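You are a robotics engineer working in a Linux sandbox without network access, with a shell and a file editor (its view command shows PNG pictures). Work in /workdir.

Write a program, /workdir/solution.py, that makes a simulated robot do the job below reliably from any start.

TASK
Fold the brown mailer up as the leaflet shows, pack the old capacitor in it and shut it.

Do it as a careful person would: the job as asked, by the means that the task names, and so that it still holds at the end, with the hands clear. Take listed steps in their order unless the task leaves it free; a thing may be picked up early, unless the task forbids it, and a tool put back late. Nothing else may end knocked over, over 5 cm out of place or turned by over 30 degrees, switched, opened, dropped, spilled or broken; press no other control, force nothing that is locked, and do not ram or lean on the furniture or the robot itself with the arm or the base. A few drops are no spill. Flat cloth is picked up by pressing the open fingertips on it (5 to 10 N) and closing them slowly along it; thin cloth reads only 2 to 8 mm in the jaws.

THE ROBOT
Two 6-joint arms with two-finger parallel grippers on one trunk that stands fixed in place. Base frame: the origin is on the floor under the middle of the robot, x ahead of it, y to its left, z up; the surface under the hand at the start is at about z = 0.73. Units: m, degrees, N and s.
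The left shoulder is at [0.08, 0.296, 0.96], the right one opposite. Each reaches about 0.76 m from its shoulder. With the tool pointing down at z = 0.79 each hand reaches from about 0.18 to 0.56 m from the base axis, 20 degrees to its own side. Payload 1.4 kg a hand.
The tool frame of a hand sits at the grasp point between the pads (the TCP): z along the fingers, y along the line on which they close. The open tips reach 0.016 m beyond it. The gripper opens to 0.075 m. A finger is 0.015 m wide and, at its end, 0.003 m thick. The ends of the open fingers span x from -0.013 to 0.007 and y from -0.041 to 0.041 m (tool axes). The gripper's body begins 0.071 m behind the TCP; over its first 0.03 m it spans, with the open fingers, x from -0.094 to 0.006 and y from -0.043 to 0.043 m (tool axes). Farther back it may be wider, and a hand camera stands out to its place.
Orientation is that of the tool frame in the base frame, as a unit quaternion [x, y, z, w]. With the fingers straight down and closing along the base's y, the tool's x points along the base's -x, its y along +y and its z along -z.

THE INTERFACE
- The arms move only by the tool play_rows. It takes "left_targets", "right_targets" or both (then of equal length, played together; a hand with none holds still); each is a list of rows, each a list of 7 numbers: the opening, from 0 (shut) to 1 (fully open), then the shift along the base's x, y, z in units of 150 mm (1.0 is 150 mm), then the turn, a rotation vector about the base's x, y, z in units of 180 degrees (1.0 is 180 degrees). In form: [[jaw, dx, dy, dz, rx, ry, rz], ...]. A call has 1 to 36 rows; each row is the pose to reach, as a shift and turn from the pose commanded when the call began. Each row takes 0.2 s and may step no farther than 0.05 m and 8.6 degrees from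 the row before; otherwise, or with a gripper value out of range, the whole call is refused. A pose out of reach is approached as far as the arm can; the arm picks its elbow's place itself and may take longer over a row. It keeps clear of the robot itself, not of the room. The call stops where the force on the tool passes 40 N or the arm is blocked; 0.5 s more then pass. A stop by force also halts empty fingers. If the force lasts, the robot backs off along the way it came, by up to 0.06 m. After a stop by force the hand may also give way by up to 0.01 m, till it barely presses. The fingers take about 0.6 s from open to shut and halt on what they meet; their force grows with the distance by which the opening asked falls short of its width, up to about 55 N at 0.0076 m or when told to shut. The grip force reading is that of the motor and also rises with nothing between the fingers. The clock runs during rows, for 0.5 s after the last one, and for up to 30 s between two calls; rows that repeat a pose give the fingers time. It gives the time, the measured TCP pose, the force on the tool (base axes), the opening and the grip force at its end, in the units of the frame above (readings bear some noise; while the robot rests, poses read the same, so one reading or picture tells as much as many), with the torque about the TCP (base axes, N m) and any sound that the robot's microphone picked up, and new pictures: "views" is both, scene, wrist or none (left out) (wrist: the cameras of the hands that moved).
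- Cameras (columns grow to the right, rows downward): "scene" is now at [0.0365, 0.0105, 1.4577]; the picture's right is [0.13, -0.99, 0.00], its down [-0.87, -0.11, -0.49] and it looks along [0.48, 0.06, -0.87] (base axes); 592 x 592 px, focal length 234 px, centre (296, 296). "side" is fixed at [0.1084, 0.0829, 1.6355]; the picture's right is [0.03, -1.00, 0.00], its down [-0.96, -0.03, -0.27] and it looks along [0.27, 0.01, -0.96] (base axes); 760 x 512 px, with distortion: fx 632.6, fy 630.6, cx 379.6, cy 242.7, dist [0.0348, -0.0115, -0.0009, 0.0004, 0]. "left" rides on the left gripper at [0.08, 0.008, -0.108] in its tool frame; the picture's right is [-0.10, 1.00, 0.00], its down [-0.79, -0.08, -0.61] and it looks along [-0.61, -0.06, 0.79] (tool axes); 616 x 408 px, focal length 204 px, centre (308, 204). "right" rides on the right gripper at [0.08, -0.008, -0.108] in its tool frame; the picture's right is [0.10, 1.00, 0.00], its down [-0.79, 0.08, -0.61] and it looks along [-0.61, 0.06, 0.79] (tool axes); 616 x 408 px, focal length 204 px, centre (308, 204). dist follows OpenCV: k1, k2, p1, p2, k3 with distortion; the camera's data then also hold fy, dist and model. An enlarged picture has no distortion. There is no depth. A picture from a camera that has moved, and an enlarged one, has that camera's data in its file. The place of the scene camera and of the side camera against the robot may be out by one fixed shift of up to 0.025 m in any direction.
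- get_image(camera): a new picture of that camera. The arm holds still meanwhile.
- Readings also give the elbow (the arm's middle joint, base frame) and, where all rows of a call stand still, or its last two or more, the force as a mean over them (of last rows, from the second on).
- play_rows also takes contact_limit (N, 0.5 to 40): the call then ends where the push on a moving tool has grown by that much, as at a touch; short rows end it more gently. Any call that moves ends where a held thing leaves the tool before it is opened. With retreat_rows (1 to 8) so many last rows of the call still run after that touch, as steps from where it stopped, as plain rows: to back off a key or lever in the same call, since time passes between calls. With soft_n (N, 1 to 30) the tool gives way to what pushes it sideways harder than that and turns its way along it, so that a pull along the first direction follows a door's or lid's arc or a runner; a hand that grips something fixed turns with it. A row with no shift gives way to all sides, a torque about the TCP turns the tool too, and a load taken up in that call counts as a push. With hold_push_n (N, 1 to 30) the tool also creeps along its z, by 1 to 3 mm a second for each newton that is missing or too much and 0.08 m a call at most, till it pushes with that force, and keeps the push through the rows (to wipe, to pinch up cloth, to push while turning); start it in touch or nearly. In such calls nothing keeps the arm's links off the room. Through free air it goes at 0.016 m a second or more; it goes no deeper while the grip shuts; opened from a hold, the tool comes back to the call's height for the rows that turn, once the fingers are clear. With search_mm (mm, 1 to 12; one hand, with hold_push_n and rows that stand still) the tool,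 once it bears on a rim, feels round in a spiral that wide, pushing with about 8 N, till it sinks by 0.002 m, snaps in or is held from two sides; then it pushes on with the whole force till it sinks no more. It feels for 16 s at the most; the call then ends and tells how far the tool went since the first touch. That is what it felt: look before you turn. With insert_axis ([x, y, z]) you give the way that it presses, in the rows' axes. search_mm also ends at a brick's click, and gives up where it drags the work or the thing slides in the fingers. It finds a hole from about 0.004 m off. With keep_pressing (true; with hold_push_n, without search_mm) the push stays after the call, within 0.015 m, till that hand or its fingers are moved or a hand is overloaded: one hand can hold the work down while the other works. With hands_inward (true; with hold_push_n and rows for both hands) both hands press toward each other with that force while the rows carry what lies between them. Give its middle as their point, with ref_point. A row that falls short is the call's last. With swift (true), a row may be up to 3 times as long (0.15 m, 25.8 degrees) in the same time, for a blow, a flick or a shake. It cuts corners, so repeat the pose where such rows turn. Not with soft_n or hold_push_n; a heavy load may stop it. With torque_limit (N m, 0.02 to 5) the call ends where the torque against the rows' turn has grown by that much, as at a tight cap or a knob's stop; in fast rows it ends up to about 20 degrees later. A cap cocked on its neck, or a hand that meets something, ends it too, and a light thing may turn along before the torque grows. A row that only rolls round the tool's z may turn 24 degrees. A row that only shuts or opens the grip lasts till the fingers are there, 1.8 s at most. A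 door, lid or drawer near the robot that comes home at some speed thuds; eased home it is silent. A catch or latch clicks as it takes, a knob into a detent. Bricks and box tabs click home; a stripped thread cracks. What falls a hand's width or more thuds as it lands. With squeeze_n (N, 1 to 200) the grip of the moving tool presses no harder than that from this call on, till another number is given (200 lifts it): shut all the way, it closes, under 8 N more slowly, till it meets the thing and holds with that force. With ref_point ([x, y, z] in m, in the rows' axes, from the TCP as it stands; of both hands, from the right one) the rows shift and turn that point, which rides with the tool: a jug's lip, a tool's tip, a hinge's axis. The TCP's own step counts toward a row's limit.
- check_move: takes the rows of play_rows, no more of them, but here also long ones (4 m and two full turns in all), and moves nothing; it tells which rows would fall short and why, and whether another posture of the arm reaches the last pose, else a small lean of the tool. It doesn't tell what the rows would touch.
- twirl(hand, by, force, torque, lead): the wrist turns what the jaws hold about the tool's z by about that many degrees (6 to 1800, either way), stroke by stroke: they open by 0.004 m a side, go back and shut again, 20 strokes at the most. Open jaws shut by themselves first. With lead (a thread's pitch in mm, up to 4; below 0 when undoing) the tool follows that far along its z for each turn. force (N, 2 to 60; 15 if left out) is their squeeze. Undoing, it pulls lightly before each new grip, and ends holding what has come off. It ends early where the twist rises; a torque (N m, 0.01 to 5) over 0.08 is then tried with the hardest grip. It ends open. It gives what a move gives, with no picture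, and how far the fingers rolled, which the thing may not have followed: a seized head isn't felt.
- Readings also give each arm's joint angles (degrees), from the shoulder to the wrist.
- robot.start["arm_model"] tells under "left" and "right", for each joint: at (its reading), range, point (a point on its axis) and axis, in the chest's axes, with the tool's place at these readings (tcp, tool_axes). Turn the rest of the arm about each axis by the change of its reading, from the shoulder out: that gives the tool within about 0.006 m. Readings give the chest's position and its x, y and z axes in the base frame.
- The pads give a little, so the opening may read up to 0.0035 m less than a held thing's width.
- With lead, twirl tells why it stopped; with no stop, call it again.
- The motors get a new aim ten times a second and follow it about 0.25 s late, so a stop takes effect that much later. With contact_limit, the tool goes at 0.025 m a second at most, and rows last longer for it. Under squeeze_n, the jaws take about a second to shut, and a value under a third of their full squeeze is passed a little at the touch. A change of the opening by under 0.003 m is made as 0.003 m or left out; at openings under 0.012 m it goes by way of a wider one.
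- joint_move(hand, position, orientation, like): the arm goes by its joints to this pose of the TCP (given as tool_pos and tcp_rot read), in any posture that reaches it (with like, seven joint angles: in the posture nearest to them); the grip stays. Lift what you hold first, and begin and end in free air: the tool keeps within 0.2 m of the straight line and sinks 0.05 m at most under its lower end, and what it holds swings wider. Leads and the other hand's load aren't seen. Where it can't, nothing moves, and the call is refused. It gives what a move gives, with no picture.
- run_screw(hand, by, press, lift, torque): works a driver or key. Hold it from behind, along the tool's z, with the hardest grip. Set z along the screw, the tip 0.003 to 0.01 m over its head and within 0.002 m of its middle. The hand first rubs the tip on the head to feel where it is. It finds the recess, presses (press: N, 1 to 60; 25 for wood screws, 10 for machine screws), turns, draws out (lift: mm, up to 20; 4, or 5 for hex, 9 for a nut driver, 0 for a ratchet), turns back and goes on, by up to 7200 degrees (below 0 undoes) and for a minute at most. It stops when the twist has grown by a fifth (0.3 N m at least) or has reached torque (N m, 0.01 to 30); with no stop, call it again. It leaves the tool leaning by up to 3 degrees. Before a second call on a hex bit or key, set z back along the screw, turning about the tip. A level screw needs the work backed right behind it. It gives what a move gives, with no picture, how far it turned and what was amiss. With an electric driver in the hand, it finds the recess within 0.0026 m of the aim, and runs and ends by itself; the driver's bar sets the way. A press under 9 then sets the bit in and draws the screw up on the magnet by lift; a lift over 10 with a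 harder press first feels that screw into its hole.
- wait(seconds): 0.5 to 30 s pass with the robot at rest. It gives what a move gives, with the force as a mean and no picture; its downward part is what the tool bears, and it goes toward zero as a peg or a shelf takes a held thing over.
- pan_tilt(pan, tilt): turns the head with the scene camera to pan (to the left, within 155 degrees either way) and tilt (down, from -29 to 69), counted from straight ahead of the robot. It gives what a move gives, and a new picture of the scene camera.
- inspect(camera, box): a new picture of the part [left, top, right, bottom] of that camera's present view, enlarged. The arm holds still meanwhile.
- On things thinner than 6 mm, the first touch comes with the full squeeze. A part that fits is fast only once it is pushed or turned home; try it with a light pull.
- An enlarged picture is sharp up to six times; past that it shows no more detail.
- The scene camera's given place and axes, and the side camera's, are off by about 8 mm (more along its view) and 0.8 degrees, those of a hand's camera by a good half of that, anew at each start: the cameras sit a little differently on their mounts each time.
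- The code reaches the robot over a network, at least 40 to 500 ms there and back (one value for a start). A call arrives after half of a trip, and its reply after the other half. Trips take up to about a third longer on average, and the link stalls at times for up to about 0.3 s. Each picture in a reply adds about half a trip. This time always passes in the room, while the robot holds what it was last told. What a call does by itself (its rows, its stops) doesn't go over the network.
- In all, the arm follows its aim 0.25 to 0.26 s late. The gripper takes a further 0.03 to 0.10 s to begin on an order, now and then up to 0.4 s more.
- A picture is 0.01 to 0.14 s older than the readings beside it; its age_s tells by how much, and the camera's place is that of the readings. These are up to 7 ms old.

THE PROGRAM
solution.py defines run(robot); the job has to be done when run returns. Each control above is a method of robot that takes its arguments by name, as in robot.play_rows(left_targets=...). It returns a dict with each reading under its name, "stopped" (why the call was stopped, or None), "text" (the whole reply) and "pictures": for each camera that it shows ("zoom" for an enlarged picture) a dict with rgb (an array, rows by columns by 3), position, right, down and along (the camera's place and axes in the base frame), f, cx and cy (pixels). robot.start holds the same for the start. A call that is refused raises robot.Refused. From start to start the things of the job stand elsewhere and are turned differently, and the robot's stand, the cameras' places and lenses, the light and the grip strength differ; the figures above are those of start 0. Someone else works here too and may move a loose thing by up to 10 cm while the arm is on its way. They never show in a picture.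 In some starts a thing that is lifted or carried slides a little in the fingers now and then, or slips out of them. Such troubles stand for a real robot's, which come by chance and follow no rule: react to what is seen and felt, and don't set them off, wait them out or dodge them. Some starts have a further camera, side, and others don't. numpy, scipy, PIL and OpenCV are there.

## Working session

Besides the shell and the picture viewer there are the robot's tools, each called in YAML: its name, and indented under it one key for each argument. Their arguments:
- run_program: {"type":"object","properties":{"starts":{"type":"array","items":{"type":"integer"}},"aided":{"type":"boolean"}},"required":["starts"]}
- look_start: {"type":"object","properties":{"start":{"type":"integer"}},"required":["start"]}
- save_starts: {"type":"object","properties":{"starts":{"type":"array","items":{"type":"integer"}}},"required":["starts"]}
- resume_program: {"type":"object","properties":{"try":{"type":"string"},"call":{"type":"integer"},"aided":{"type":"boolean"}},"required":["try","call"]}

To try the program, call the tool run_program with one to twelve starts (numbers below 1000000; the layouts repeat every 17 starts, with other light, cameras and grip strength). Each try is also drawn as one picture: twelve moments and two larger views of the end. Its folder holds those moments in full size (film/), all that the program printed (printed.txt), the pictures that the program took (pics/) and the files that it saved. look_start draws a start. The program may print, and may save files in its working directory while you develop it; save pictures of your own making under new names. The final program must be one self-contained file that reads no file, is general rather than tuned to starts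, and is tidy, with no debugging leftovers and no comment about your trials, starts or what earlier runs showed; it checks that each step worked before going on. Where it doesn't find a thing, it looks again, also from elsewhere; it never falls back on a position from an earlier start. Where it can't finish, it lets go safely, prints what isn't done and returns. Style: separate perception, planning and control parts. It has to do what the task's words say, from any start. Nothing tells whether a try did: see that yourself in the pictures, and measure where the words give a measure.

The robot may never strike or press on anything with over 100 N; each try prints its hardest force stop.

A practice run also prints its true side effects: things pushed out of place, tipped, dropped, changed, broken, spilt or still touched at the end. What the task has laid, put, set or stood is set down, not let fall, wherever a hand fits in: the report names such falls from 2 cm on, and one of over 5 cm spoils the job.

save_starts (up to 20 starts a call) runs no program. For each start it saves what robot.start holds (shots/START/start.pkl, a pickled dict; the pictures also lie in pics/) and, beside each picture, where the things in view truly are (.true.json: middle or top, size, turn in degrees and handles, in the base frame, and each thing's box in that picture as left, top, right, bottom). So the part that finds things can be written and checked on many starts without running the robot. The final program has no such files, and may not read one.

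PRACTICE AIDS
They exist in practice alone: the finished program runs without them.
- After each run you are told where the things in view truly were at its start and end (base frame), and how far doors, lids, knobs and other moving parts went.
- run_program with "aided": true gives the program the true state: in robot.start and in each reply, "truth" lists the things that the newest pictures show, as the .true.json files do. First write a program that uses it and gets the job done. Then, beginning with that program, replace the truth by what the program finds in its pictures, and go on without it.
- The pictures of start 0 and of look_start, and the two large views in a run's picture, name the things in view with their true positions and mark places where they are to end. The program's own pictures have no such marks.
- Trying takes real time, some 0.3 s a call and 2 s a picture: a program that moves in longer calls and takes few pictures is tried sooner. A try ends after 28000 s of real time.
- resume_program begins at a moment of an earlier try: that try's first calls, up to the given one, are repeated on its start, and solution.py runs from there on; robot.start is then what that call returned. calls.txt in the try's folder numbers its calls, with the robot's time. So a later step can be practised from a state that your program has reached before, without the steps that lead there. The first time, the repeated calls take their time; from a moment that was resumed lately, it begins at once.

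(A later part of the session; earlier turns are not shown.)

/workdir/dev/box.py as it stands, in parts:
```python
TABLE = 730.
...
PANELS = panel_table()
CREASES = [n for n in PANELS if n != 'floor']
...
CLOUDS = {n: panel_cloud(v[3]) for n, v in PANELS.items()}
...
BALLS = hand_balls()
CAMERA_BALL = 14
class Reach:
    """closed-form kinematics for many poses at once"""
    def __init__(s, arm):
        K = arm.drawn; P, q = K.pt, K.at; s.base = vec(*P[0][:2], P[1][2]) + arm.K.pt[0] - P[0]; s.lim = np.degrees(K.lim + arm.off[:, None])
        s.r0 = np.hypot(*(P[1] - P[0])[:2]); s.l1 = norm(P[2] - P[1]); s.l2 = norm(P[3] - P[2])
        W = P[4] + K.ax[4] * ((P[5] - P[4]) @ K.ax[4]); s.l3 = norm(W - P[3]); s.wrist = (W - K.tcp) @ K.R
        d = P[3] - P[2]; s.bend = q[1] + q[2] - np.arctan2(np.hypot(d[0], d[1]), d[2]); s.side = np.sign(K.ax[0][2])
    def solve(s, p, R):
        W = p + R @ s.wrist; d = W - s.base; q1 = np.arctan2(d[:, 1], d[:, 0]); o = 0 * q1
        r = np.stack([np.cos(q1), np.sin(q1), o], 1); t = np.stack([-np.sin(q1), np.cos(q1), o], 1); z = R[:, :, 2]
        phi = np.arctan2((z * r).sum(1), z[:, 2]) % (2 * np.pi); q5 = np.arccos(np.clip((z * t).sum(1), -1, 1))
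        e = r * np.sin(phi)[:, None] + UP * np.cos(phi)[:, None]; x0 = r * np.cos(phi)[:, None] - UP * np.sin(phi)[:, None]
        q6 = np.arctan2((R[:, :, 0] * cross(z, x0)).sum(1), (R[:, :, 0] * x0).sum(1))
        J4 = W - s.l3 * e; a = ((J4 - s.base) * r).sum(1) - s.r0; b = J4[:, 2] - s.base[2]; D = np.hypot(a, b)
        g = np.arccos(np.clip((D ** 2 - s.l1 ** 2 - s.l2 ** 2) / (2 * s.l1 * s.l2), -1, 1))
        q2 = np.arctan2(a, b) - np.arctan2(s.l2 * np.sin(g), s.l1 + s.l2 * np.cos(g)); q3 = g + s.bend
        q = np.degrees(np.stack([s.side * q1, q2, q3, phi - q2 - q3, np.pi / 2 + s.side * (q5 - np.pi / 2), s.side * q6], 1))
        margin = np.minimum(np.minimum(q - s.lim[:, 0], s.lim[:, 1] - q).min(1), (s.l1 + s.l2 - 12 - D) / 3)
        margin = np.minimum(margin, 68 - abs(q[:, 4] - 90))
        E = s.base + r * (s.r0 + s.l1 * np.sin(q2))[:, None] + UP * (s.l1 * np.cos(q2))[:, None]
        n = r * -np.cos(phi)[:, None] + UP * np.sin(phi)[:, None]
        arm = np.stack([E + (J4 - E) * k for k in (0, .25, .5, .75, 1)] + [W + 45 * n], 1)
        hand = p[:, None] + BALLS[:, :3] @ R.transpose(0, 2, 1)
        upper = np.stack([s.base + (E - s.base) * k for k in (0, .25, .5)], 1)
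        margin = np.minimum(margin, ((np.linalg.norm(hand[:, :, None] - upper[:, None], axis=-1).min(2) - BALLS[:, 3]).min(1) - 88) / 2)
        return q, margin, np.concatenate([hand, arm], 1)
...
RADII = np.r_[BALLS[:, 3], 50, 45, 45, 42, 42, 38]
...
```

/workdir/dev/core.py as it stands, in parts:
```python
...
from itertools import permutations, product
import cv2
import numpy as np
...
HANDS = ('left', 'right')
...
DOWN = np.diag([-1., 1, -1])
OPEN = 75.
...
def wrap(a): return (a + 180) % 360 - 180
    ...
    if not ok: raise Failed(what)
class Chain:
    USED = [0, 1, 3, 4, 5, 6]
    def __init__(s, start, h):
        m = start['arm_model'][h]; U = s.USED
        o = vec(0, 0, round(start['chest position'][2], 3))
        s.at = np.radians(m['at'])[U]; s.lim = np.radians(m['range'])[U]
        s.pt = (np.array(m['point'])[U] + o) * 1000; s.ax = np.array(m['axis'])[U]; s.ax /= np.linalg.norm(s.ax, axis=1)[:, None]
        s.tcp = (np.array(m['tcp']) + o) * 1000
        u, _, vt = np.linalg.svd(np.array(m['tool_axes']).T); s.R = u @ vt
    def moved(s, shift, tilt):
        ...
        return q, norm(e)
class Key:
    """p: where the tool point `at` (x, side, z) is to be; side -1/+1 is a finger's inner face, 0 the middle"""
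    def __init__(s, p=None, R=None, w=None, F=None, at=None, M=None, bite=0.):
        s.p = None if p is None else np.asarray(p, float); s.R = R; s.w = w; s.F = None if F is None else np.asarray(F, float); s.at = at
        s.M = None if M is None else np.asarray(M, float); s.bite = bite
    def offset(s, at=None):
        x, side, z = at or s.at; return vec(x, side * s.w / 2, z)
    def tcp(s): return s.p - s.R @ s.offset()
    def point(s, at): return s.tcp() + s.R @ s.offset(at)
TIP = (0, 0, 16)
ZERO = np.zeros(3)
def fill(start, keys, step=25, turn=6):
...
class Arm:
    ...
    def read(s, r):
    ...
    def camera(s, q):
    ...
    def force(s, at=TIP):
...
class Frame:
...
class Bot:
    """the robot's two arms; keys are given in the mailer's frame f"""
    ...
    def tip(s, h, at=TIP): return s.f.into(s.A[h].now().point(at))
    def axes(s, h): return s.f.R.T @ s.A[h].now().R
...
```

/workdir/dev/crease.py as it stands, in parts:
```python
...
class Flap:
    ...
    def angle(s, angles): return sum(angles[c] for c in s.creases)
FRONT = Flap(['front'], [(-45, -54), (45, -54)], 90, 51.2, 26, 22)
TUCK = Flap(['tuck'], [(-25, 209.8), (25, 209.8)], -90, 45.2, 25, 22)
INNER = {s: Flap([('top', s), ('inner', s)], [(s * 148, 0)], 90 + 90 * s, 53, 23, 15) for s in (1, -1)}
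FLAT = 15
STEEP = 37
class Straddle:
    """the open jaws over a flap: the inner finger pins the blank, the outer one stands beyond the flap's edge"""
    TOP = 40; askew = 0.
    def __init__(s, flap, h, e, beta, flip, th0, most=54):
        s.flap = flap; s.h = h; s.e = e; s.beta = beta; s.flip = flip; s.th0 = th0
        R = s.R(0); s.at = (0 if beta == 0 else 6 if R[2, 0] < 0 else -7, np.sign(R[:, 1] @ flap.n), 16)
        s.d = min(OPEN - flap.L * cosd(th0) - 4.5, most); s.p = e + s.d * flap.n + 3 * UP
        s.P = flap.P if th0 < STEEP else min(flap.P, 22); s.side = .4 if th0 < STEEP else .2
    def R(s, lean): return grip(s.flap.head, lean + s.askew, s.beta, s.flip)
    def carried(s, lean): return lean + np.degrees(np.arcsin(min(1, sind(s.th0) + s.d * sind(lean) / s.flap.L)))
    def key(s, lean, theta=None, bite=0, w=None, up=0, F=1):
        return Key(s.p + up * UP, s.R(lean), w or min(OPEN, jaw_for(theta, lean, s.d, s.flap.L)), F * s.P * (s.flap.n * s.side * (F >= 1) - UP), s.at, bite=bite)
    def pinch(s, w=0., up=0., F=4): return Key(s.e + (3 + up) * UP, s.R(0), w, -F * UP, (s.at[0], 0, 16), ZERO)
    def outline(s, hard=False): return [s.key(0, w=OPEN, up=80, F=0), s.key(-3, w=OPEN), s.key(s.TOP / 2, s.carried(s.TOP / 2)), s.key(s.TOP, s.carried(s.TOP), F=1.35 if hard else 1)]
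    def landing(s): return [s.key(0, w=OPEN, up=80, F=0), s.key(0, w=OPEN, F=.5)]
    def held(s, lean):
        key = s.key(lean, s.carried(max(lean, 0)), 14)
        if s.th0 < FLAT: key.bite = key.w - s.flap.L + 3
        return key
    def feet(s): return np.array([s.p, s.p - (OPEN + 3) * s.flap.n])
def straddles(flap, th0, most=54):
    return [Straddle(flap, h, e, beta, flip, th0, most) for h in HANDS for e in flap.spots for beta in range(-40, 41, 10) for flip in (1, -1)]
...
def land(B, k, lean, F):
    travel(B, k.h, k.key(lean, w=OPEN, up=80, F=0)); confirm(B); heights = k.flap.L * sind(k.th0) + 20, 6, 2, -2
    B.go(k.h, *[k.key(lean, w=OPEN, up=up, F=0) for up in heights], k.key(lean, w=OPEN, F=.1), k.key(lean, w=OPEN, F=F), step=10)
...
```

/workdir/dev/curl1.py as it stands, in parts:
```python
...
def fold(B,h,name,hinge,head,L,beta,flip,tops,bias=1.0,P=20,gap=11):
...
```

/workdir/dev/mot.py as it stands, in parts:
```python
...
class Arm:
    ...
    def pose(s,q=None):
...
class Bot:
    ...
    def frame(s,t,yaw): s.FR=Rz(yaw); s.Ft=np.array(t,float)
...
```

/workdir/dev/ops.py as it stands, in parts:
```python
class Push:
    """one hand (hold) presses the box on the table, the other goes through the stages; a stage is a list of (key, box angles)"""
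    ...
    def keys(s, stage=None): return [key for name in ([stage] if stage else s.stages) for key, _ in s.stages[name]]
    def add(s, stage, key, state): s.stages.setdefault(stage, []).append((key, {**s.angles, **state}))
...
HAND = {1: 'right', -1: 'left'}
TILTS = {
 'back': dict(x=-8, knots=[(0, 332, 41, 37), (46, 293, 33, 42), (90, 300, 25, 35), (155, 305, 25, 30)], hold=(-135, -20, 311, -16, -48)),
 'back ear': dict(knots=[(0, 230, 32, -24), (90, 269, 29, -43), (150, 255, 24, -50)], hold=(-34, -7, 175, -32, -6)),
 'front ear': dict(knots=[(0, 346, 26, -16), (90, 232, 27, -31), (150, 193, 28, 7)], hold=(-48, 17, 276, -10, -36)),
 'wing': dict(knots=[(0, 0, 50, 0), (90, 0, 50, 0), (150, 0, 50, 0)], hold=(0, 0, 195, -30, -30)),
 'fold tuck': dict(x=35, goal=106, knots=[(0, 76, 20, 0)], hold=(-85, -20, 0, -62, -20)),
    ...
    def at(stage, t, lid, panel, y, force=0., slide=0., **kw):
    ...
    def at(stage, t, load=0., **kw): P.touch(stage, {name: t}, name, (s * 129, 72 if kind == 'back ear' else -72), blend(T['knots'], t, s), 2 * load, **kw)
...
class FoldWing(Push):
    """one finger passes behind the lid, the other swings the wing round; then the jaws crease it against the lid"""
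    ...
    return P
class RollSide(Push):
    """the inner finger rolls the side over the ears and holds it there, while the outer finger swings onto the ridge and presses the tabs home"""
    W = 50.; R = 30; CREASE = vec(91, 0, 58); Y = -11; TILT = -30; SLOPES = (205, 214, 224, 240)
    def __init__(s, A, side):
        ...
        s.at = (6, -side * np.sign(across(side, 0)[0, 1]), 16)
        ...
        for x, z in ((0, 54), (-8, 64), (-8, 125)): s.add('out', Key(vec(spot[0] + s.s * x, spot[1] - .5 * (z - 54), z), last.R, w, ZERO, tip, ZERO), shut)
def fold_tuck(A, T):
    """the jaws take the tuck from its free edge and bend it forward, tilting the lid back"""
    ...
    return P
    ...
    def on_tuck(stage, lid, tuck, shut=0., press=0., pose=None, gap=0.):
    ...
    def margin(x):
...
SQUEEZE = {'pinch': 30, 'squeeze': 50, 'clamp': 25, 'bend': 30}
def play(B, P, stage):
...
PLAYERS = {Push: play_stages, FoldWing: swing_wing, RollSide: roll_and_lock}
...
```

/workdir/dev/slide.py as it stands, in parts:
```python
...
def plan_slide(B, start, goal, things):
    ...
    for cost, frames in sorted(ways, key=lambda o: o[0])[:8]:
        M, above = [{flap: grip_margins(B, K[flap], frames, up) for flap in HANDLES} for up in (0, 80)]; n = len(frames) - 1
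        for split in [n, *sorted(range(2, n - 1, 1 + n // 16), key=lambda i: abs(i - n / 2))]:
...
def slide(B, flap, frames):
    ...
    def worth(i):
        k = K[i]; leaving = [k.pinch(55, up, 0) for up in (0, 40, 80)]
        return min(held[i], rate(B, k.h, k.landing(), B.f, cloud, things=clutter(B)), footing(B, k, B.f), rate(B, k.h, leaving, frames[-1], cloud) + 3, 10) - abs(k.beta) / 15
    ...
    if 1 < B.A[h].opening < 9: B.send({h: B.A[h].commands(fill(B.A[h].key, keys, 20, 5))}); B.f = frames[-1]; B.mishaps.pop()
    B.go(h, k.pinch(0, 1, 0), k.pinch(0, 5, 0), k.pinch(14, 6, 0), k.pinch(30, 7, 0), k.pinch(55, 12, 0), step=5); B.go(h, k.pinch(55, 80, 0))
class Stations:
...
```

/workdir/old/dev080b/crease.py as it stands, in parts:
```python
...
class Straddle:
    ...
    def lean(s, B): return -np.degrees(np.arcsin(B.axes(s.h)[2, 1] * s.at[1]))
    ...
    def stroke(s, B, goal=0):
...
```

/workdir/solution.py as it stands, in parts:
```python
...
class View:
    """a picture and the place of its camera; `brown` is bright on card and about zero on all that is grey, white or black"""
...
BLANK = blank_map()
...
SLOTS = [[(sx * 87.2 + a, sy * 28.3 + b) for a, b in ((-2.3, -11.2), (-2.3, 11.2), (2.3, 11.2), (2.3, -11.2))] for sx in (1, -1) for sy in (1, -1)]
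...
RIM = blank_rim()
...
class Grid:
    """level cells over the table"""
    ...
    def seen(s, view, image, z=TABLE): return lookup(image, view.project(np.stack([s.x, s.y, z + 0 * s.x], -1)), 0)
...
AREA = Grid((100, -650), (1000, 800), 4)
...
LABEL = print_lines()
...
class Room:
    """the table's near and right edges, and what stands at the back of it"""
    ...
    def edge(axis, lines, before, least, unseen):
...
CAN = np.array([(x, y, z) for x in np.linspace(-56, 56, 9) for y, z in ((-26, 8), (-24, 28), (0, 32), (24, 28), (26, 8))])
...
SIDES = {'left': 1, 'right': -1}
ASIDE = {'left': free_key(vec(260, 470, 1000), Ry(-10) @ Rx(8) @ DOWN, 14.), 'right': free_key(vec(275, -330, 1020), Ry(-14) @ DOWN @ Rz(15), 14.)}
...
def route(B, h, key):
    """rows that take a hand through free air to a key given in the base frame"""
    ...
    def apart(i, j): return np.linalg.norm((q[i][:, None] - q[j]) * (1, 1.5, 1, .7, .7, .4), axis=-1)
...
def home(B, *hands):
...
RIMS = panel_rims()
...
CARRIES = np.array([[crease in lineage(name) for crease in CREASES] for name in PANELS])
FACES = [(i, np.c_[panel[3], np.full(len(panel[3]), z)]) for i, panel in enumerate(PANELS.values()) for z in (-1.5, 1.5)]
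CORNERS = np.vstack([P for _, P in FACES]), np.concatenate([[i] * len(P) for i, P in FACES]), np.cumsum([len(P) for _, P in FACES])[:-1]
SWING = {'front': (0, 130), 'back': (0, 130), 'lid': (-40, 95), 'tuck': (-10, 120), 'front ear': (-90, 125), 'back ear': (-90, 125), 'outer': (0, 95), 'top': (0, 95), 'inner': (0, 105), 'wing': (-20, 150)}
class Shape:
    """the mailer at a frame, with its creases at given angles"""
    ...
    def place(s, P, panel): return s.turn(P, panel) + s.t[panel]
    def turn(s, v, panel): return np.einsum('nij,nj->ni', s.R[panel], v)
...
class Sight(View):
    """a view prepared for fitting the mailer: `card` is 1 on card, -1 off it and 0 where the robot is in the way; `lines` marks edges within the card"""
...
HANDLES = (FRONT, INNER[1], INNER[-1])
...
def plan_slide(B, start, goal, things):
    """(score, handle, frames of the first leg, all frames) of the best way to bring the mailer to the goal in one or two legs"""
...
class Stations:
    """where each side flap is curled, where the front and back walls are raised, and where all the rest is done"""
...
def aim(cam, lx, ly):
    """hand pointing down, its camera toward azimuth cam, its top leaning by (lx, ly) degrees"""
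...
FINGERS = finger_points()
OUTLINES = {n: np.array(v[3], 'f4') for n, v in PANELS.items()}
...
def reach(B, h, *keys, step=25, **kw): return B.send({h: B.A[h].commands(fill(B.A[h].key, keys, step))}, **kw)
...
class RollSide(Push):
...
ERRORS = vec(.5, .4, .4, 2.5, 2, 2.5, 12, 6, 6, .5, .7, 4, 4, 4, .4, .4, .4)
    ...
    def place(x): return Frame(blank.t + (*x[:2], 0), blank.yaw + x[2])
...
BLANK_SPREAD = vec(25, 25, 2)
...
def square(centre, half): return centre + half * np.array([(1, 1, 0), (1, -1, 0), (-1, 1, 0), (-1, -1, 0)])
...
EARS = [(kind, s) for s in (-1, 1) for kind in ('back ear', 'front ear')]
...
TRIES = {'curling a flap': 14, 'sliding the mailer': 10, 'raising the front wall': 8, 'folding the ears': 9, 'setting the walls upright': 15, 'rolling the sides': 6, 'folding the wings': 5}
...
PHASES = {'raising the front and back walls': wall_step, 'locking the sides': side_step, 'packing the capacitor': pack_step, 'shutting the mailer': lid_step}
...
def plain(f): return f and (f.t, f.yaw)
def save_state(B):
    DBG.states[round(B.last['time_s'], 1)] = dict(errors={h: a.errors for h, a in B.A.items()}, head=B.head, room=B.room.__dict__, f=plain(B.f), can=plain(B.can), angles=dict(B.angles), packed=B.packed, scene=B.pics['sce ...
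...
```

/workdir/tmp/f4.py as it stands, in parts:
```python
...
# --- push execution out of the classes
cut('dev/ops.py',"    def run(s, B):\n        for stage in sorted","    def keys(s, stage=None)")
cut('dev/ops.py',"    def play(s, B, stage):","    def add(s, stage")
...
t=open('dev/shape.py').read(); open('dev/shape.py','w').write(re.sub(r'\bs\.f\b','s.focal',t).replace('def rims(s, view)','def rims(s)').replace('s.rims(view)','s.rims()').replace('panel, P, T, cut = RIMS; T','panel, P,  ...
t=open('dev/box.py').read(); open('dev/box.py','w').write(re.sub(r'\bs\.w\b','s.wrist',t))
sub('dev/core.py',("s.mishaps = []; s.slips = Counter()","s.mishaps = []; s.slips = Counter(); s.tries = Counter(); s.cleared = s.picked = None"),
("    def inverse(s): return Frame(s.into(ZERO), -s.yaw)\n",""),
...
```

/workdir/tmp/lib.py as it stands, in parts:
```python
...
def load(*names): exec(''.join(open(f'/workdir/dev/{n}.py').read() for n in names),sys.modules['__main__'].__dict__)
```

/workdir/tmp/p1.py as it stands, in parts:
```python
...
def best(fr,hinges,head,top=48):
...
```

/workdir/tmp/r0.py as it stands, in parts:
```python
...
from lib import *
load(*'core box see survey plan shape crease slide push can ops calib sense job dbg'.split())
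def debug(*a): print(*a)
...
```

```bash
cd /workdir; grep -c '80' dev/crease.py dev/slide.py; sed -i 's/up=80/up=CLEAR/g; s/^STEEP = 37$/STEEP = 37\nCLEAR = 66/' dev/crease.py; sed -i 's/for up in (0, 40, 80)/for up in (0, 40, CLEAR)/; s/k.pinch(55, 80, 0)/k.pinch(55, CLEAR, 0)/; s/for up in (0, 80)\]/for up in (0, CLEAR)]/' dev/slide.py; grep -n 'heights = ' dev/crease.py | cut -c1-200
sed -i 's/heights = k.flap.L \* sind(k.th0) + 20, 6, 2, -2/heights = min(CLEAR, k.flap.L * sind(k.th0) + 20), 6, 2, -2/' dev/crease.py
cd tmp; export OMP_NUM_THREADS=1; (timeout 570 python3 dry.py 0 1 2 3 4 5 6 7 8 > d_a.txt 2>&1 & timeout 570 python3 dry.py 9 10 11 12 13 14 15 16 > d_b.txt 2>&1; wait); cat d_a.txt d_b.txt | grep -E 'Troub|Not|Trace|Err' | cut -c1-260; for n in $(seq 0 16); do grep -E '^(slide|stroke)' dry/$n.txt | grep -oE 'score -[0-9]+' | tr -d 'score' | tr -d '\n'; echo -n "|"; done; echo; grep -E '^(room|bring|slide|stroke|park|LAYOUT|MOVED)' dry/89.txt | head -8 | cut -c1-150; grep -E '^(room|slide)' dry/11.txt dry/10.txt| cut -c1-150
```

```text
dev/crease.py:4
dev/slide.py:3
52:    travel(B, k.h, k.key(lean, w=OPEN, up=CLEAR, F=0)); confirm(B); heights = k.flap.L * sind(k.th0) + 20, 6, 2, -2
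 -1| -1| -0 -1| -1| -2| -2| -2| -1 -1 -2| -1| -2| -1| -1| -1 -2 -1| -0 -1| -1| -0| -2 -3 -0 -2|
LAYOUT [439.  319.2 730. ] -16 [573.1  85.7 730. ] 157
room 252 -298 [([400.0, 42.0], -90), ([400.0, 42.0], -90), ([388.0, 54.0], -151)]
parking left
park left (0, 30, -1) [421. -39.] 150
MOVED [577.2  -6.7 730. ] 152.39042828788538
parking right
park right (17, 30, -1) [ 616. -219.] 210
bring [400.  42.] -90 3
dry/11.txt:room 300 -398 [([400.0, 0.0], -90), ([400.0, 0.0], -90), ([417.0, 40.0], -151)]
dry/11.txt:slide front left [-45. -54.] 0 1 score 10 to [400.   0.] -90
dry/11.txt:slide ('top', 1) right [148.   0.] 0 1 score 10 to [417.  40.] -151
dry/11.txt:slide front left [-45. -54.] -10 -1 score 6 to [422.  19.] -121
dry/11.txt:slide front left [ 45. -54.] 0 1 score -1 to [420.   0.] -90
dry/10.txt:room 304 -346 [([400.0, 0.0], -90), ([400.0, 0.0], -90), ([421.0, 40.0], -151)]
dry/10.txt:slide ('top', 1) right [148.   0.] -20 1 score 9 to [400.   0.] -90
dry/10.txt:slide ('top', 1) right [148.   0.] 0 1 score 10 to [421.  40.] -151
dry/10.txt:slide front left [-45. -54.] -10 -1 score 6 to [421.  22.] -121
dry/10.txt:slide front left [ 45. -54.] 0 1 score -1 to [420.   0.] -90
```

```bash
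cd /workdir
cat dev/shape.py; grep -n 'def locked' dev/*.py | cut -c1-200
```

```text
def panel_rims(step=5):
    """samples of every panel's outline: panel, point, tangent, and whether the edge is a cut one and not a crease"""
    parts = [rim_samples(panel[3], step) for panel in PANELS.values()]; P, T = [np.vstack(v) for v in zip(*parts)]
    owner = np.repeat(np.arange(len(parts)), [len(p) for p, _ in parts]); beyond = panel_at(P + 2 * cross(T, UP)); names = list(PANELS)
    joined = [j >= 0 and (PANELS[names[i]][0] == names[j] or PANELS[names[j]][0] == names[i]) for i, j in zip(owner, beyond)]
    return owner, P, T, ~np.array(joined)
RIMS = panel_rims()
def lineage(name): return [name] + lineage(PANELS[name][0]) if name != 'floor' else []
CARRIES = np.array([[crease in lineage(name) for crease in CREASES] for name in PANELS])
FACES = [(i, np.c_[panel[3], np.full(len(panel[3]), z)]) for i, panel in enumerate(PANELS.values()) for z in (-1.5, 1.5)]
CORNERS = np.vstack([P for _, P in FACES]), np.concatenate([[i] * len(P) for i, P in FACES]), np.cumsum([len(P) for _, P in FACES])[:-1]
SWING = {'front': (0, 130), 'back': (0, 130), 'lid': (-40, 95), 'tuck': (-10, 120), 'front ear': (-90, 125), 'back ear': (-90, 125), 'outer': (0, 95), 'top': (0, 95), 'inner': (0, 105), 'wing': (-20, 150)}
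class Shape:
    """the mailer at a frame, with its creases at given angles"""
    def __init__(s, frame, angles):
        s.frame = frame; s.angles = angles; R, t = map(np.array, zip(*placements(angles).values())); s.R = frame.R @ R; s.t = frame.out(t)
        s.corners = s.place(*CORNERS[:2])
    def place(s, P, panel): return s.turn(P, panel) + s.t[panel]
    def turn(s, v, panel): return np.einsum('nij,nj->ni', s.R[panel], v)
    def shifted(s, x):
        return Shape(Frame(s.frame.t + (*x[:2], 0), s.frame.yaw + x[2]), {name: s.angles[name] + d for name, d in zip(CREASES, np.r_[x[3:], np.zeros(len(CREASES))])})
    def speeds(s, P, panel):
        """how points on panels move with the frame's x, y and yaw and with each crease (per mm or degree)"""
        creases = [PANELS[name] for name in CREASES]; own = np.arange(1, len(PANELS))
        pivot = np.vstack([s.frame.t, s.place(np.array([(*c[1], 0) for c in creases]), own)]); axis = np.vstack([UP, s.turn(np.array([(c[2][1], -c[2][0], 0) for c in creases]), own)])
        turning = np.radians(cross(axis, P[:, None] - pivot)) * np.c_[np.ones(len(P)), CARRIES[panel]][..., None]
        return np.concatenate([np.broadcast_to([X, Y], (len(P), 2, 3)), turning], 1)
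    def silhouette(s, view, scale):
        mask = np.zeros((np.array(view.card.shape) * scale).astype(int), 'u1'); uv = np.round(((view.project(s.corners) + .5) * scale - .5).clip(-4000, 4000) * 16).astype('i4')
        for face in np.split(uv, CORNERS[2]): cv2.fillPoly(mask, [face], 1, shift=4)
        return mask
    def hides(s, eye, P, panel):
        """whether other panels lie between the eye and points on panels"""
        e = np.einsum('ki,kij->kj', eye - s.t, s.R)[:, None]; d = (P - eye) @ s.R; u = -e[..., 2] / np.where(d[..., 2] == 0, 1e-9, d[..., 2]); index = np.arange(len(s.R))[:, None]
        return ((panel_at(e + u[..., None] * d) == index) & (u > 0) & (u < 1 - 2 / np.linalg.norm(P - eye, axis=1)) & (index != panel)).any(0)
    def rims(s):
        """all outline samples with their panel's normal and outward direction"""
        panel, P, T, _ = RIMS; T = s.turn(T, panel); up = s.R[panel, :, 2]; return s.place(P, panel), T, cross(T, up), up
    def inner_edges(s, view):
        """the cut edges in sight: panel, point, image point and image normal"""
        panel, _, _, cut = RIMS; P, T, N, up = [v[cut] for v in s.rims()]; panel = panel[cut]; ray = view.pos - P
        P = P + 1.5 * up * (np.sign((ray * up).sum(1)) * ((ray * N).sum(1) < 0))[:, None]; seen = ~s.hides(view.pos, P, panel)
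        return panel[seen], P[seen], *across_edge(view, P[seen], T[seen], N[seen])
    def outer_edges(s, view):
        """the edges that bound the silhouette, likewise"""
        P, T, N, up = s.rims(); _, n = across_edge(view, P, T, N); P = P + 1.5 * up * np.sign((view.flow(P, n) * up).sum(1))[:, None]; uv = view.project(P)
        free = lookup(s.silhouette(view, 2).astype('f4'), (uv + 1.2 * n)[None] * 2 + .5)[0] < .3
        return RIMS[0][free], P[free], (uv - .6 * n * RIMS[3][:, None])[free], n[free]
    def overlap(s, views):
        """the card less the background that the silhouettes cover, in square mm"""
        return sum(view.coarse[s.silhouette(view, .5) > 0].sum() * 4 / view.scale(s.frame.t) ** 2 for view in views)
    def edge_match(s, views):
        return sum(np.nansum(lookup(view.lines, s.inner_edges(view)[2][None])) for view in views)
    def worth(s, views): return s.overlap(views) + 40 * s.edge_match(views)
    def agreement(s, views):
        """the share of the silhouettes' edges in sight that have card within and none without"""
        sides = np.hstack([lookup(view.card, uv + vec(-2, 2.5)[:, None, None] * n, 0) for view in views for _, _, uv, n in [s.outer_edges(view)]])
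        return ((sides[0] > 0) & (sides[1] < 0)).sum() / max(50, sides.all(0).sum())
class Sight(View):
    """a view prepared for fitting the mailer: `card` is 1 on card, -1 off it and 0 where the robot is in the way; `lines` marks edges within the card"""
    def prepare(s, blind, doubt):
        s.doubt = doubt; rgb = s.rgb + 4; s.card = np.clip((np.log(rgb[..., 0] / rgb[..., 2] / s.cast) - .33) / .12, -1, 1) * ~blind
        s.coarse = cv2.resize(s.card, None, fx=.5, fy=.5, interpolation=cv2.INTER_AREA); light = np.log(rgb[..., :2].mean(-1) + 6)
        busy = np.clip(np.hypot(cv2.Sobel(light, cv2.CV_32F, 1, 0), cv2.Sobel(light, cv2.CV_32F, 0, 1)) / 8 / .07 - .2, 0, 1)
        within = cv2.erode(cv2.morphologyEx((s.card > 0).astype('u1'), cv2.MORPH_CLOSE, np.ones((7, 7), 'u1')), np.ones((7, 7), 'u1'))
        s.busy = cv2.GaussianBlur(busy, (0, 0), 1) * within; s.lines = (cv2.GaussianBlur(busy, (0, 0), 1.6) - .3) * within; return s
    def rays(s):
        v, u = np.indices(s.brown.shape, 'f4'); return np.stack([(u - s.centre[0]) / s.focal, (v - s.centre[1]) / s.focal, np.ones_like(u)], -1) @ s.axes.T.astype('f4')
def blind_spots(view, hand=None, balls=()):
    """the pixels in which the robot's platform, the camera's own hand (a key) or the arms' balls may hide the table"""
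    rays = view.rays(); rays /= np.linalg.norm(rays, axis=-1, keepdims=True)
    blind = (rays[..., 2] < 0) & (view.pos[0] + rays[..., 0] * (895 - view.pos[2]) / np.minimum(rays[..., 2], -1e-3) < 158)
    if hand: eye = (view.pos - hand.p) @ hand.R; blind |= behind_hand(eye, eye + 400 * rays @ hand.R, hand.w)
    for C in balls:
        for centre, radius in zip(C - view.pos, RADII): blind |= rays @ centre > np.sqrt(max(0, centre @ centre - radius ** 2))
    return blind
def slide_onto(shape, views, sizes=(16, 8, 4, 2)):
    """shift and turn the shape till its silhouettes cover the card best"""
    best = shape.overlap(views)
    for size in sizes:
        for _ in range(8):
            trials = [shape.shifted(size * d) for d in np.vstack([np.diag([1, 1, .45]), -np.diag([1, 1, .45])])]; scores = [trial.overlap(views) for trial in trials]
            if max(scores) <= best: break
            best = max(scores); shape = trials[np.argmax(scores)]
    return shape
def swing(shape, views, name, expected, toll):
    """the shape with one crease at the angle that matches best; leaving the expected angle costs a toll"""
    def worth(angle):
        trial = Shape(shape.frame, {**shape.angles, name: angle})
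        if trial.corners[:, 2].min() < min(TABLE - 6, shape.corners[:, 2].min()): return -np.inf
        return trial.worth(views) - toll * min(1, abs(angle - expected) / 20)
    low, high = SWING[name if name in SWING else name[0]]; best = max([shape.angles[name], *np.arange(low, high + 1, 6.)], key=worth)
    return Shape(shape.frame, {**shape.angles, name: max((best, best - 2, best + 2), key=worth)})
def edge_pulls(shape, view, reach):
    """for each edge sample: how it moves in the picture with the shape, how far off the picture's edge lies, and how sure that is"""
    way = np.arange(-reach - 3, reach + 3.1, .5); out = []
    for (panel, P, uv, n), image in ((shape.outer_edges(view), view.card), (shape.inner_edges(view), view.busy)):
        if not len(P): continue
        b = np.nan_to_num(lookup(image, uv[:, None] + way[:, None] * n[:, None]))
        strength = np.maximum(0, b[:, 3:-9] - b[:, 9:-3] - 1) if image is view.card else np.maximum(0, b[:, 6:-6] - .5 * (b[:, :-12] + b[:, 12:]) - .05)
        out.append((np.c_[np.einsum('nj,nkj->nk', view.flow(P, n), shape.speeds(P, panel)), n], strength))
    return [np.vstack(v) for v in zip(*out)] + [way[6:-6]]
def refine(shape, views, expected, spread, reaches=(8, 6, 4, 3, 3)):
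    """fit the frame and all creases to the edges in the pictures; gives the shape and the doubt left in each of its numbers"""
    n = 3 + len(CREASES); shifts = np.zeros(2 * len(views)); weight = 1 / np.r_[spread, np.repeat([view.doubt for view in views], 2)] ** 2
    for reach in reaches:
        J = []; strength = []
        for i, view in enumerate(views):
            moves, s, way = edge_pulls(shape, view, reach); J.append(np.zeros((len(s), len(weight)))); J[-1][:, [*range(n), n + 2 * i, n + 2 * i + 1]] = moves; strength.append(s)
        J = np.vstack(J); strength = np.vstack(strength); aim = np.r_[0, 0, 0, [expected[name] - shape.angles[name] for name in CREASES], 0 * shifts]; x = np.r_[np.zeros(n), shifts]
        for width in reach * vec(.7, .5, .35):
            pull = strength * np.exp(-((way - (J @ x)[:, None]) / width) ** 2 / 2); mass = pull.sum(1); off = pull @ way / (mass + 1e-9); w = mass / (mass + 1) / 4
            H = J.T * w @ J + np.diag(weight); x = np.linalg.solve(H, J.T * w @ off + weight * aim)
        shape = shape.shifted(x[:n]); shifts = x[n:]
    return shape, np.sqrt(np.diag(np.linalg.inv(H)))[:n]
def side_creases(s): return [(kind, s) for kind in ('front ear', 'back ear', 'outer', 'top', 'inner')]
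def locked(A, s): return A['outer', s] > 80 and A['top', s] + A['inner', s] > 165
def fit_side(shape, views, s):
    """the shape with a side either locked or standing open, whichever matches better"""
    outer, top, inner = side_creases(s)[2:]; was = locked(shape.angles, s); shut = Shape(shape.frame, {**shape.angles, **dict.fromkeys(side_creases(s), 90.)})
    def settled(guess):
        for name in (outer, inner) * 2: guess = swing(guess, views, name, guess.angles[name], 100)
        return guess
    rolled = [Shape(shape.frame, {**shape.angles, outer: o, top: t, inner: i}) for o in range(10, 85, 10) for t, i in ((3, 50), (3, 70), (3, 90), (35, 60), (35, 80))]
    rolled = max(map(settled, sorted(rolled, key=lambda guess: -guess.worth(views))[:3]), key=lambda guess: guess.worth(views))
    if was or rolled.worth(views) > (shape := settled(shape)).worth(views) + 150: shape = rolled
    return shut if shut.worth(views) + (400 if was else -400) > shape.worth(views) else shape
def fit_mailer(views, frame, angles, loose):
    """the shape that the views show, sought from the expected one; the loose creases may be anywhere"""
    shape = slide_onto(Shape(frame, angles), views)
    for name in CREASES:
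        if name in loose and name[0] != 'top' and not (name[0] in ('outer', 'inner') and ('outer', name[1]) in loose): shape = swing(shape, views, name, angles[name], 100)
    for s in (1, -1):
        if ('outer', s) in loose: shape = fit_side(shape, views, s)
    shape = slide_onto(shape, views, (4, 2)); fixed = [name for s in (1, -1) if locked(shape.angles, s) for name in side_creases(s)]
    if shape.angles['lid'] > 75: fixed += ['tuck', ('wing', 1), ('wing', -1)]
    for name in CREASES:
        if name[0] != 'top' and name not in fixed: shape = swing(shape, views, name, angles[name], 100 if name in loose else 500)
    spread = [20, 20, 10] + [.3 if name in fixed else 3 if name[0] == 'top' else 8 for name in CREASES]
    return refine(shape, views, shape.angles, spread)[0]
dev/shape.py:117:def locked(A, s): return A['outer', s] > 80 and A['top', s] + A['inner', s] > 165
```

```bash
cd /workdir; python3 - <<'E'
import re
def edit(path,a,b,f):
    s=open(path).read(); i=s.index(a); j=s.index(b,i); open(path,'w').write(s[:i]+f(s[i:j])+s[j:])
edit('dev/core.py','class Chain','class Key',lambda t:t.replace('s.at','s.reference'))
edit('dev/box.py','class Reach','def solve',lambda t:t.replace('K.at','K.reference'))
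edit('dev/crease.py','class Straddle','def straddles',lambda t:t.replace('s.side','s.drag'))
edit('dev/ops.py','class RollSide','def fold_tuck',lambda t:re.sub(r's\.R\b','s.RADIUS',t).replace('s.W','s.WIDTH').replace('s.Y','s.ALONG').replace('W = 50.; R = 30;','WIDTH = 50.; RADIUS = 30;').replace('; Y = -11','; ALONG = -11'))
E
cat > tidy_spec.txt <<'E'
== Geometry
HANDS | |
SIDES | | the sign of y on each hand's side
X | |
ZERO | |
DOWN | | the tool's axes with the fingers straight down
TABLE | | height of the table top
Failed | | A step cannot be done or has not worked.
need | | Fail the present step unless all is ok.
vec | a=values |
sind | a=degrees |
cosd | a=degrees |
wrap | a=degrees | An angle brought between -180 and 180 degrees.
norm | |
cross | | Cross product along the last axis.
spin | a=axis t=radians s=s C=k | Rotation matrix about a unit axis.
expm>rotation | v=rotvec t=radians | Rotation matrix of a rotation vector.
logm>rotation_vector | s=sine c=cosine | Rotation vector of a rotation matrix.
Rx>rot_x | d=degrees |
Ry>rot_y | d=degrees |
Rz>rot_z | d=degrees |
steps | a=start b=end | Even steps of at most the given size, from just after start to end.
square | | Corners of a level square.
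Frame | | A level frame: an origin and a turn about the vertical.
Frame.__init__ | t=origin |
Frame.out | p=points | Points of this frame in the base frame.
Frame.into | p=points | Points of the base frame in this frame.
Frame.key | k | A key of this frame in the base frame.
is_near | | Whether two frames agree to within so many mm and degrees.
Grid | | Level cells over the table.
Grid.seen | | An image of a view, resampled onto the cells at some height.
Grid.read | P | Values of a cell image at some points.
Grid.size | n=count | A square kernel for the morphology of cell images.
AREA | | the part of the table that is surveyed
== Model of the mailer and the capacitor
mirrored | | A whole outline from its right half.
panel_table | T=table pts=corners | Panel name -> (parent, point on its crease, way from the crease into it, outline), all on the flat blank.\n\nThe origin is the middle of the floor; x runs to the right side, y toward the lid. Panels that come in pairs are named (kind, side), with side 1 for the right and -1 for the left.
PANELS | |
CREASES | | each crease goes by the name of the panel that it swings
EARS | |
SLOTS | | the slots in the floor that take the tabs of the sides
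side_creases | | Creases of a side, with the ears that it is rolled over.
side_names>side_strip | n=kind | Creases of the strip that makes a side's double wall.
locked | | Whether a side is rolled over its ears and its tabs are home.
sprung | theta=bent | Angle to which a crease springs back after it has been bent so far.
placements | t=shift c=pivot Q=fold | Panel name -> (rotation, shift) from the flat blank to the mailer's frame, with the creases at given angles.
panel_cloud | P=corners pts=points n=count lo=low hi=high | Points over a panel of the flat blank.
CLOUDS | |
OUTLINES | n=name v=panel |
box_cloud>mailer_cloud | n=name t=shift | Points over the mailer's panels, in its own frame.
outline>footprint | P | A thinned cloud that covers the mailer as seen from above.
inside>on_panel | P A=corners D=edges | Which points of the flat blank lie on a panel.
blank_map | | Which panel lies where on the flat blank, in squares of 0.5 mm.
BLANK | |
panel_at | P | Index of the panel at points of the flat blank; -1 where there is none.
rim_samples | A=corners P T=tangents L=length n=count | Points along an anticlockwise outline, with their tangents.
blank_rim | P T=tangents N=normals | Points, tangents and outward normals of the flat blank's rim, the 48 points of the slots last.
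RIM | |
panel_rims | P T=tangents p=part | Samples of every panel's outline: panel, point, tangent, and whether the edge is cut rather than creased.
RIMS | |
lineage | | The creases that carry a panel.
CARRIES | |
FACES | |
CORNERS | P |
Flap | L=length | A free edge of the blank that the jaws can rock up: its creases, the spots on its hinge at which that is done, the heading into the blank, its length and the forces that it takes.
Flap.__init__ | L=length p=spot |
Flap.angle | c=crease |
FRONT | |
TUCK | |
INNER | |
HANDLES | | the flaps by which the mailer can be slid
FLAT | | below this angle a flap is taken to lie flat
STEEP | | above this angle a flap can be folded over or used as a handle
CAN | | points on the capacitor ("the can"), in its own frame
== Model of the hands and arms
OPEN | | the jaws' full opening
TIP | | the middle of the fingertips, as a tool point
Key | | A moment of a hand's motion.\n\nThe tool point `at` is to be at pos, the tool's axes at rot and the jaws at width, while the hand exerts force and moment. A tool point is (x, finger, z), with finger -1 or 1 for a finger's inner face and 0 for the middle. The jaws are told to shut farther than width by bite, so as to squeeze.
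Key.offset | side=finger |
Key.tcp | |
Key.point | | Where another tool point is.
free_key | | A key for the TCP in free air.
lifted | | The key without force, drawn back along the fingers or another way.
fill | a=before b=after k p0=origin v=turning n=count | Keys at small steps from start through the given keys.
poses | k | Places and axes of the TCP, in the base frame, for keys given in a frame.
grip | | Tool axes for jaws that close along the heading. With lean the hand's top goes that way, beta tilts it sideways, and flip chooses the side of its camera.
aim>pointing | cam=camera lx=lean_x ly=lean_y | Tool axes for a hand that points down, with its camera toward an azimuth and its top leaning.
blend | K=table cam=camera lx=lean_x ly=lean_y t=angle | Tool axes interpolated between knots (angle, camera, lean_x, lean_y); mirrored for the left side.
across | | Tool axes for jaws that close across a side wall.
finger_points | u=back side=finger | Edges of the two shut fingers, from the middle of their tip.
FINGERS | |
finger_ends | side=finger | Corners of the fingertips in the tool frame.
hand_gap | P u=back side=flank | Rough distance of points in the tool frame from the hand; the fingers count only farther than `tip` from their ends.
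behind_hand | P d=rays | Whether a hand hides points of the tool frame from its camera at eye.
hand_balls | B=body | Balls (x, y, z, radius) that cover the hand behind the fingers.
BALLS | |
CAMERA_BALL | |
RADII | | of the hand's balls, then of those along the forearm
platform_gap | P | Distance of points from the robot's own platform.
room_gap | C n=count | Clearance of an arm's balls from the table, and from the platform and what stands about.
arms_gap | A=balls B=others | Clearance between the balls of two arms.
camera_of | pic=picture | Place and axes of the camera that took a picture, as the robot tells them.
Chain | | The kinematic chain of an arm's six joints, in radians.
Chain.__init__ | m=model U=used o=chest |
Chain.moved | K=chain Q=turn | The same chain with its foot shifted and tilted.
Chain.links | t=shift P A=axes Ri=joint | Place and axes of the tool, and a point and the axis of each joint.
Chain.fk | |
Chain.fk_many | Q=qs t=shift Ri=joint |
Chain.ik | it=rounds p1=at R1=turned P A=axes e=error J=jacobian d=change | Joints near q for a pose, and the error that is left.
Reach | | Closed-form kinematics of an arm for many poses at once, in degrees.
Reach.__init__ | K=chain P W=wrist d=forearm |
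Reach.solve | W=wrist d=offset o=zero r=radial t=tangent e=link J4=pitch a=far b=high D=distance g=elbow_angle E=elbow n=normal | Joints, their margin from limits and self-collision, and the arm's balls, for each pose.
Reach.jacobian | a=azimuth r=radial t=tangent W=wrist S=shoulder e=link n=normal | Speed of a point on the tool for each joint.
Arm | | A soft arm: its readings, its calibration, and the aim that its joints have been given.\n\nThe joints give way like springs, so a force is exerted by aiming beyond the wanted pose.
Arm.__init__ | p=tcp |
Arm.correct | | Take on the errors of the joints' zeros (6), the foot's place (3) and tilt (2), and the camera's place (3) and turn (3).
Arm.read | r |
Arm.joints_of | pic=picture | The joints' readings when a picture was taken, less their play.
Arm.camera | | True place and axes of the hand's camera at some readings.
Arm.resync | | Take the present readings for the aim.
Arm.inward | d=way | The way from a point up and toward the shoulder.
Arm.lead | r P A=axes | How far the joints' aim lies ahead of them, told by the motors' force reading.
Arm.torque | |
Arm.joints | | The true joint angles.
Arm.now | | The true pose, as a key.
Arm.band | | The angle by which friction keeps each joint short of its aim.
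Arm.commands | k e=error q1=target dq=change P A=axes tau=torque qc=aim rows=keys | For each key: (aim, true joints, the way in which each joint last slid, key).
== Perception: pictures
lookup | | Values of an image at pixel positions.
peak | g=rows k=k | Place and height of each row's maximum.
View | | A picture and the place of its camera; `brown` is bright on card and about zero on grey, white and black.
View.__init__ | pic=picture |
View.project | P | Pixel positions of points.
View.scale | P | Pixels per mm at points.
View.move | x=change Q=turn | Shift the camera and turn it about a point.
View.flow | P n=normals | How fast a point's image moves along an image normal as the point moves along each axis.
Sight | | A view prepared for fitting the mailer.\n\n`card` is 1 on card, -1 off it and 0 where the robot is in the way; `lines` marks edges within the card.
Sight.prepare | | Classify the pixels; doubt is how many pixels the camera's aim may be out.
Sight.rays | |
blind_spots | C | The pixels in which the robot's platform, the camera's own hand (a key) or the arms' balls may hide the table.
across_edge | P T=tangents N=outward n=normals t=along | Image points of edge samples and the outward image normals there.
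look | P d=local pic=picture | An enlarged picture of some points.
look_at_table | |
sight | P a | An enlarged picture of some points, prepared for fitting the mailer.
== Perception: the flat blank and the room
find_blank | | Rough frame of the flat blank, and how well it matches (0 to 1).
aim_camera | P N=normals d=d ~side=sign | Turn a view's camera so that there is card just inside the flat blank's rim and none just outside.
place_camera | P T=tangents N=outward n=normals b=brown g=flow J=jacobian x=change w=weight | Move a view's camera till the rim of the flat blank matches; gives the share of the rim that does.
Room | | The table's near and right edges, and what stands at the back of it.
Room.gap | P | Level distance of points from what stands about.
Room.on_table | P | Distance of points from the table's edges.
survey_room | | The room as a view of the whole table shows it.
ERRORS | | usual size of the errors that Arm.correct takes
BLANK_SPREAD | | usual error of the blank's x, y and yaw as the head's camera tells them
fit_arms | a left=residual | Correct both arms so that their cameras are where the views, placed against the blank, were taken; gives the blank's true frame.
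== Perception: the folded mailer
SWING | | the angles over which each kind of crease is sought
Shape | | The mailer at a frame, with its creases at given angles.
Shape.__init__ | t=shift |
Shape.place | P |
Shape.turn | v=vectors |
Shape.shifted | x=change | The shape with x, y, yaw and the creases changed by so much.
Shape.speeds | P c=crease | How points on panels move with the frame's x, y and yaw and with each crease (per mm or degree).
Shape.silhouette | |
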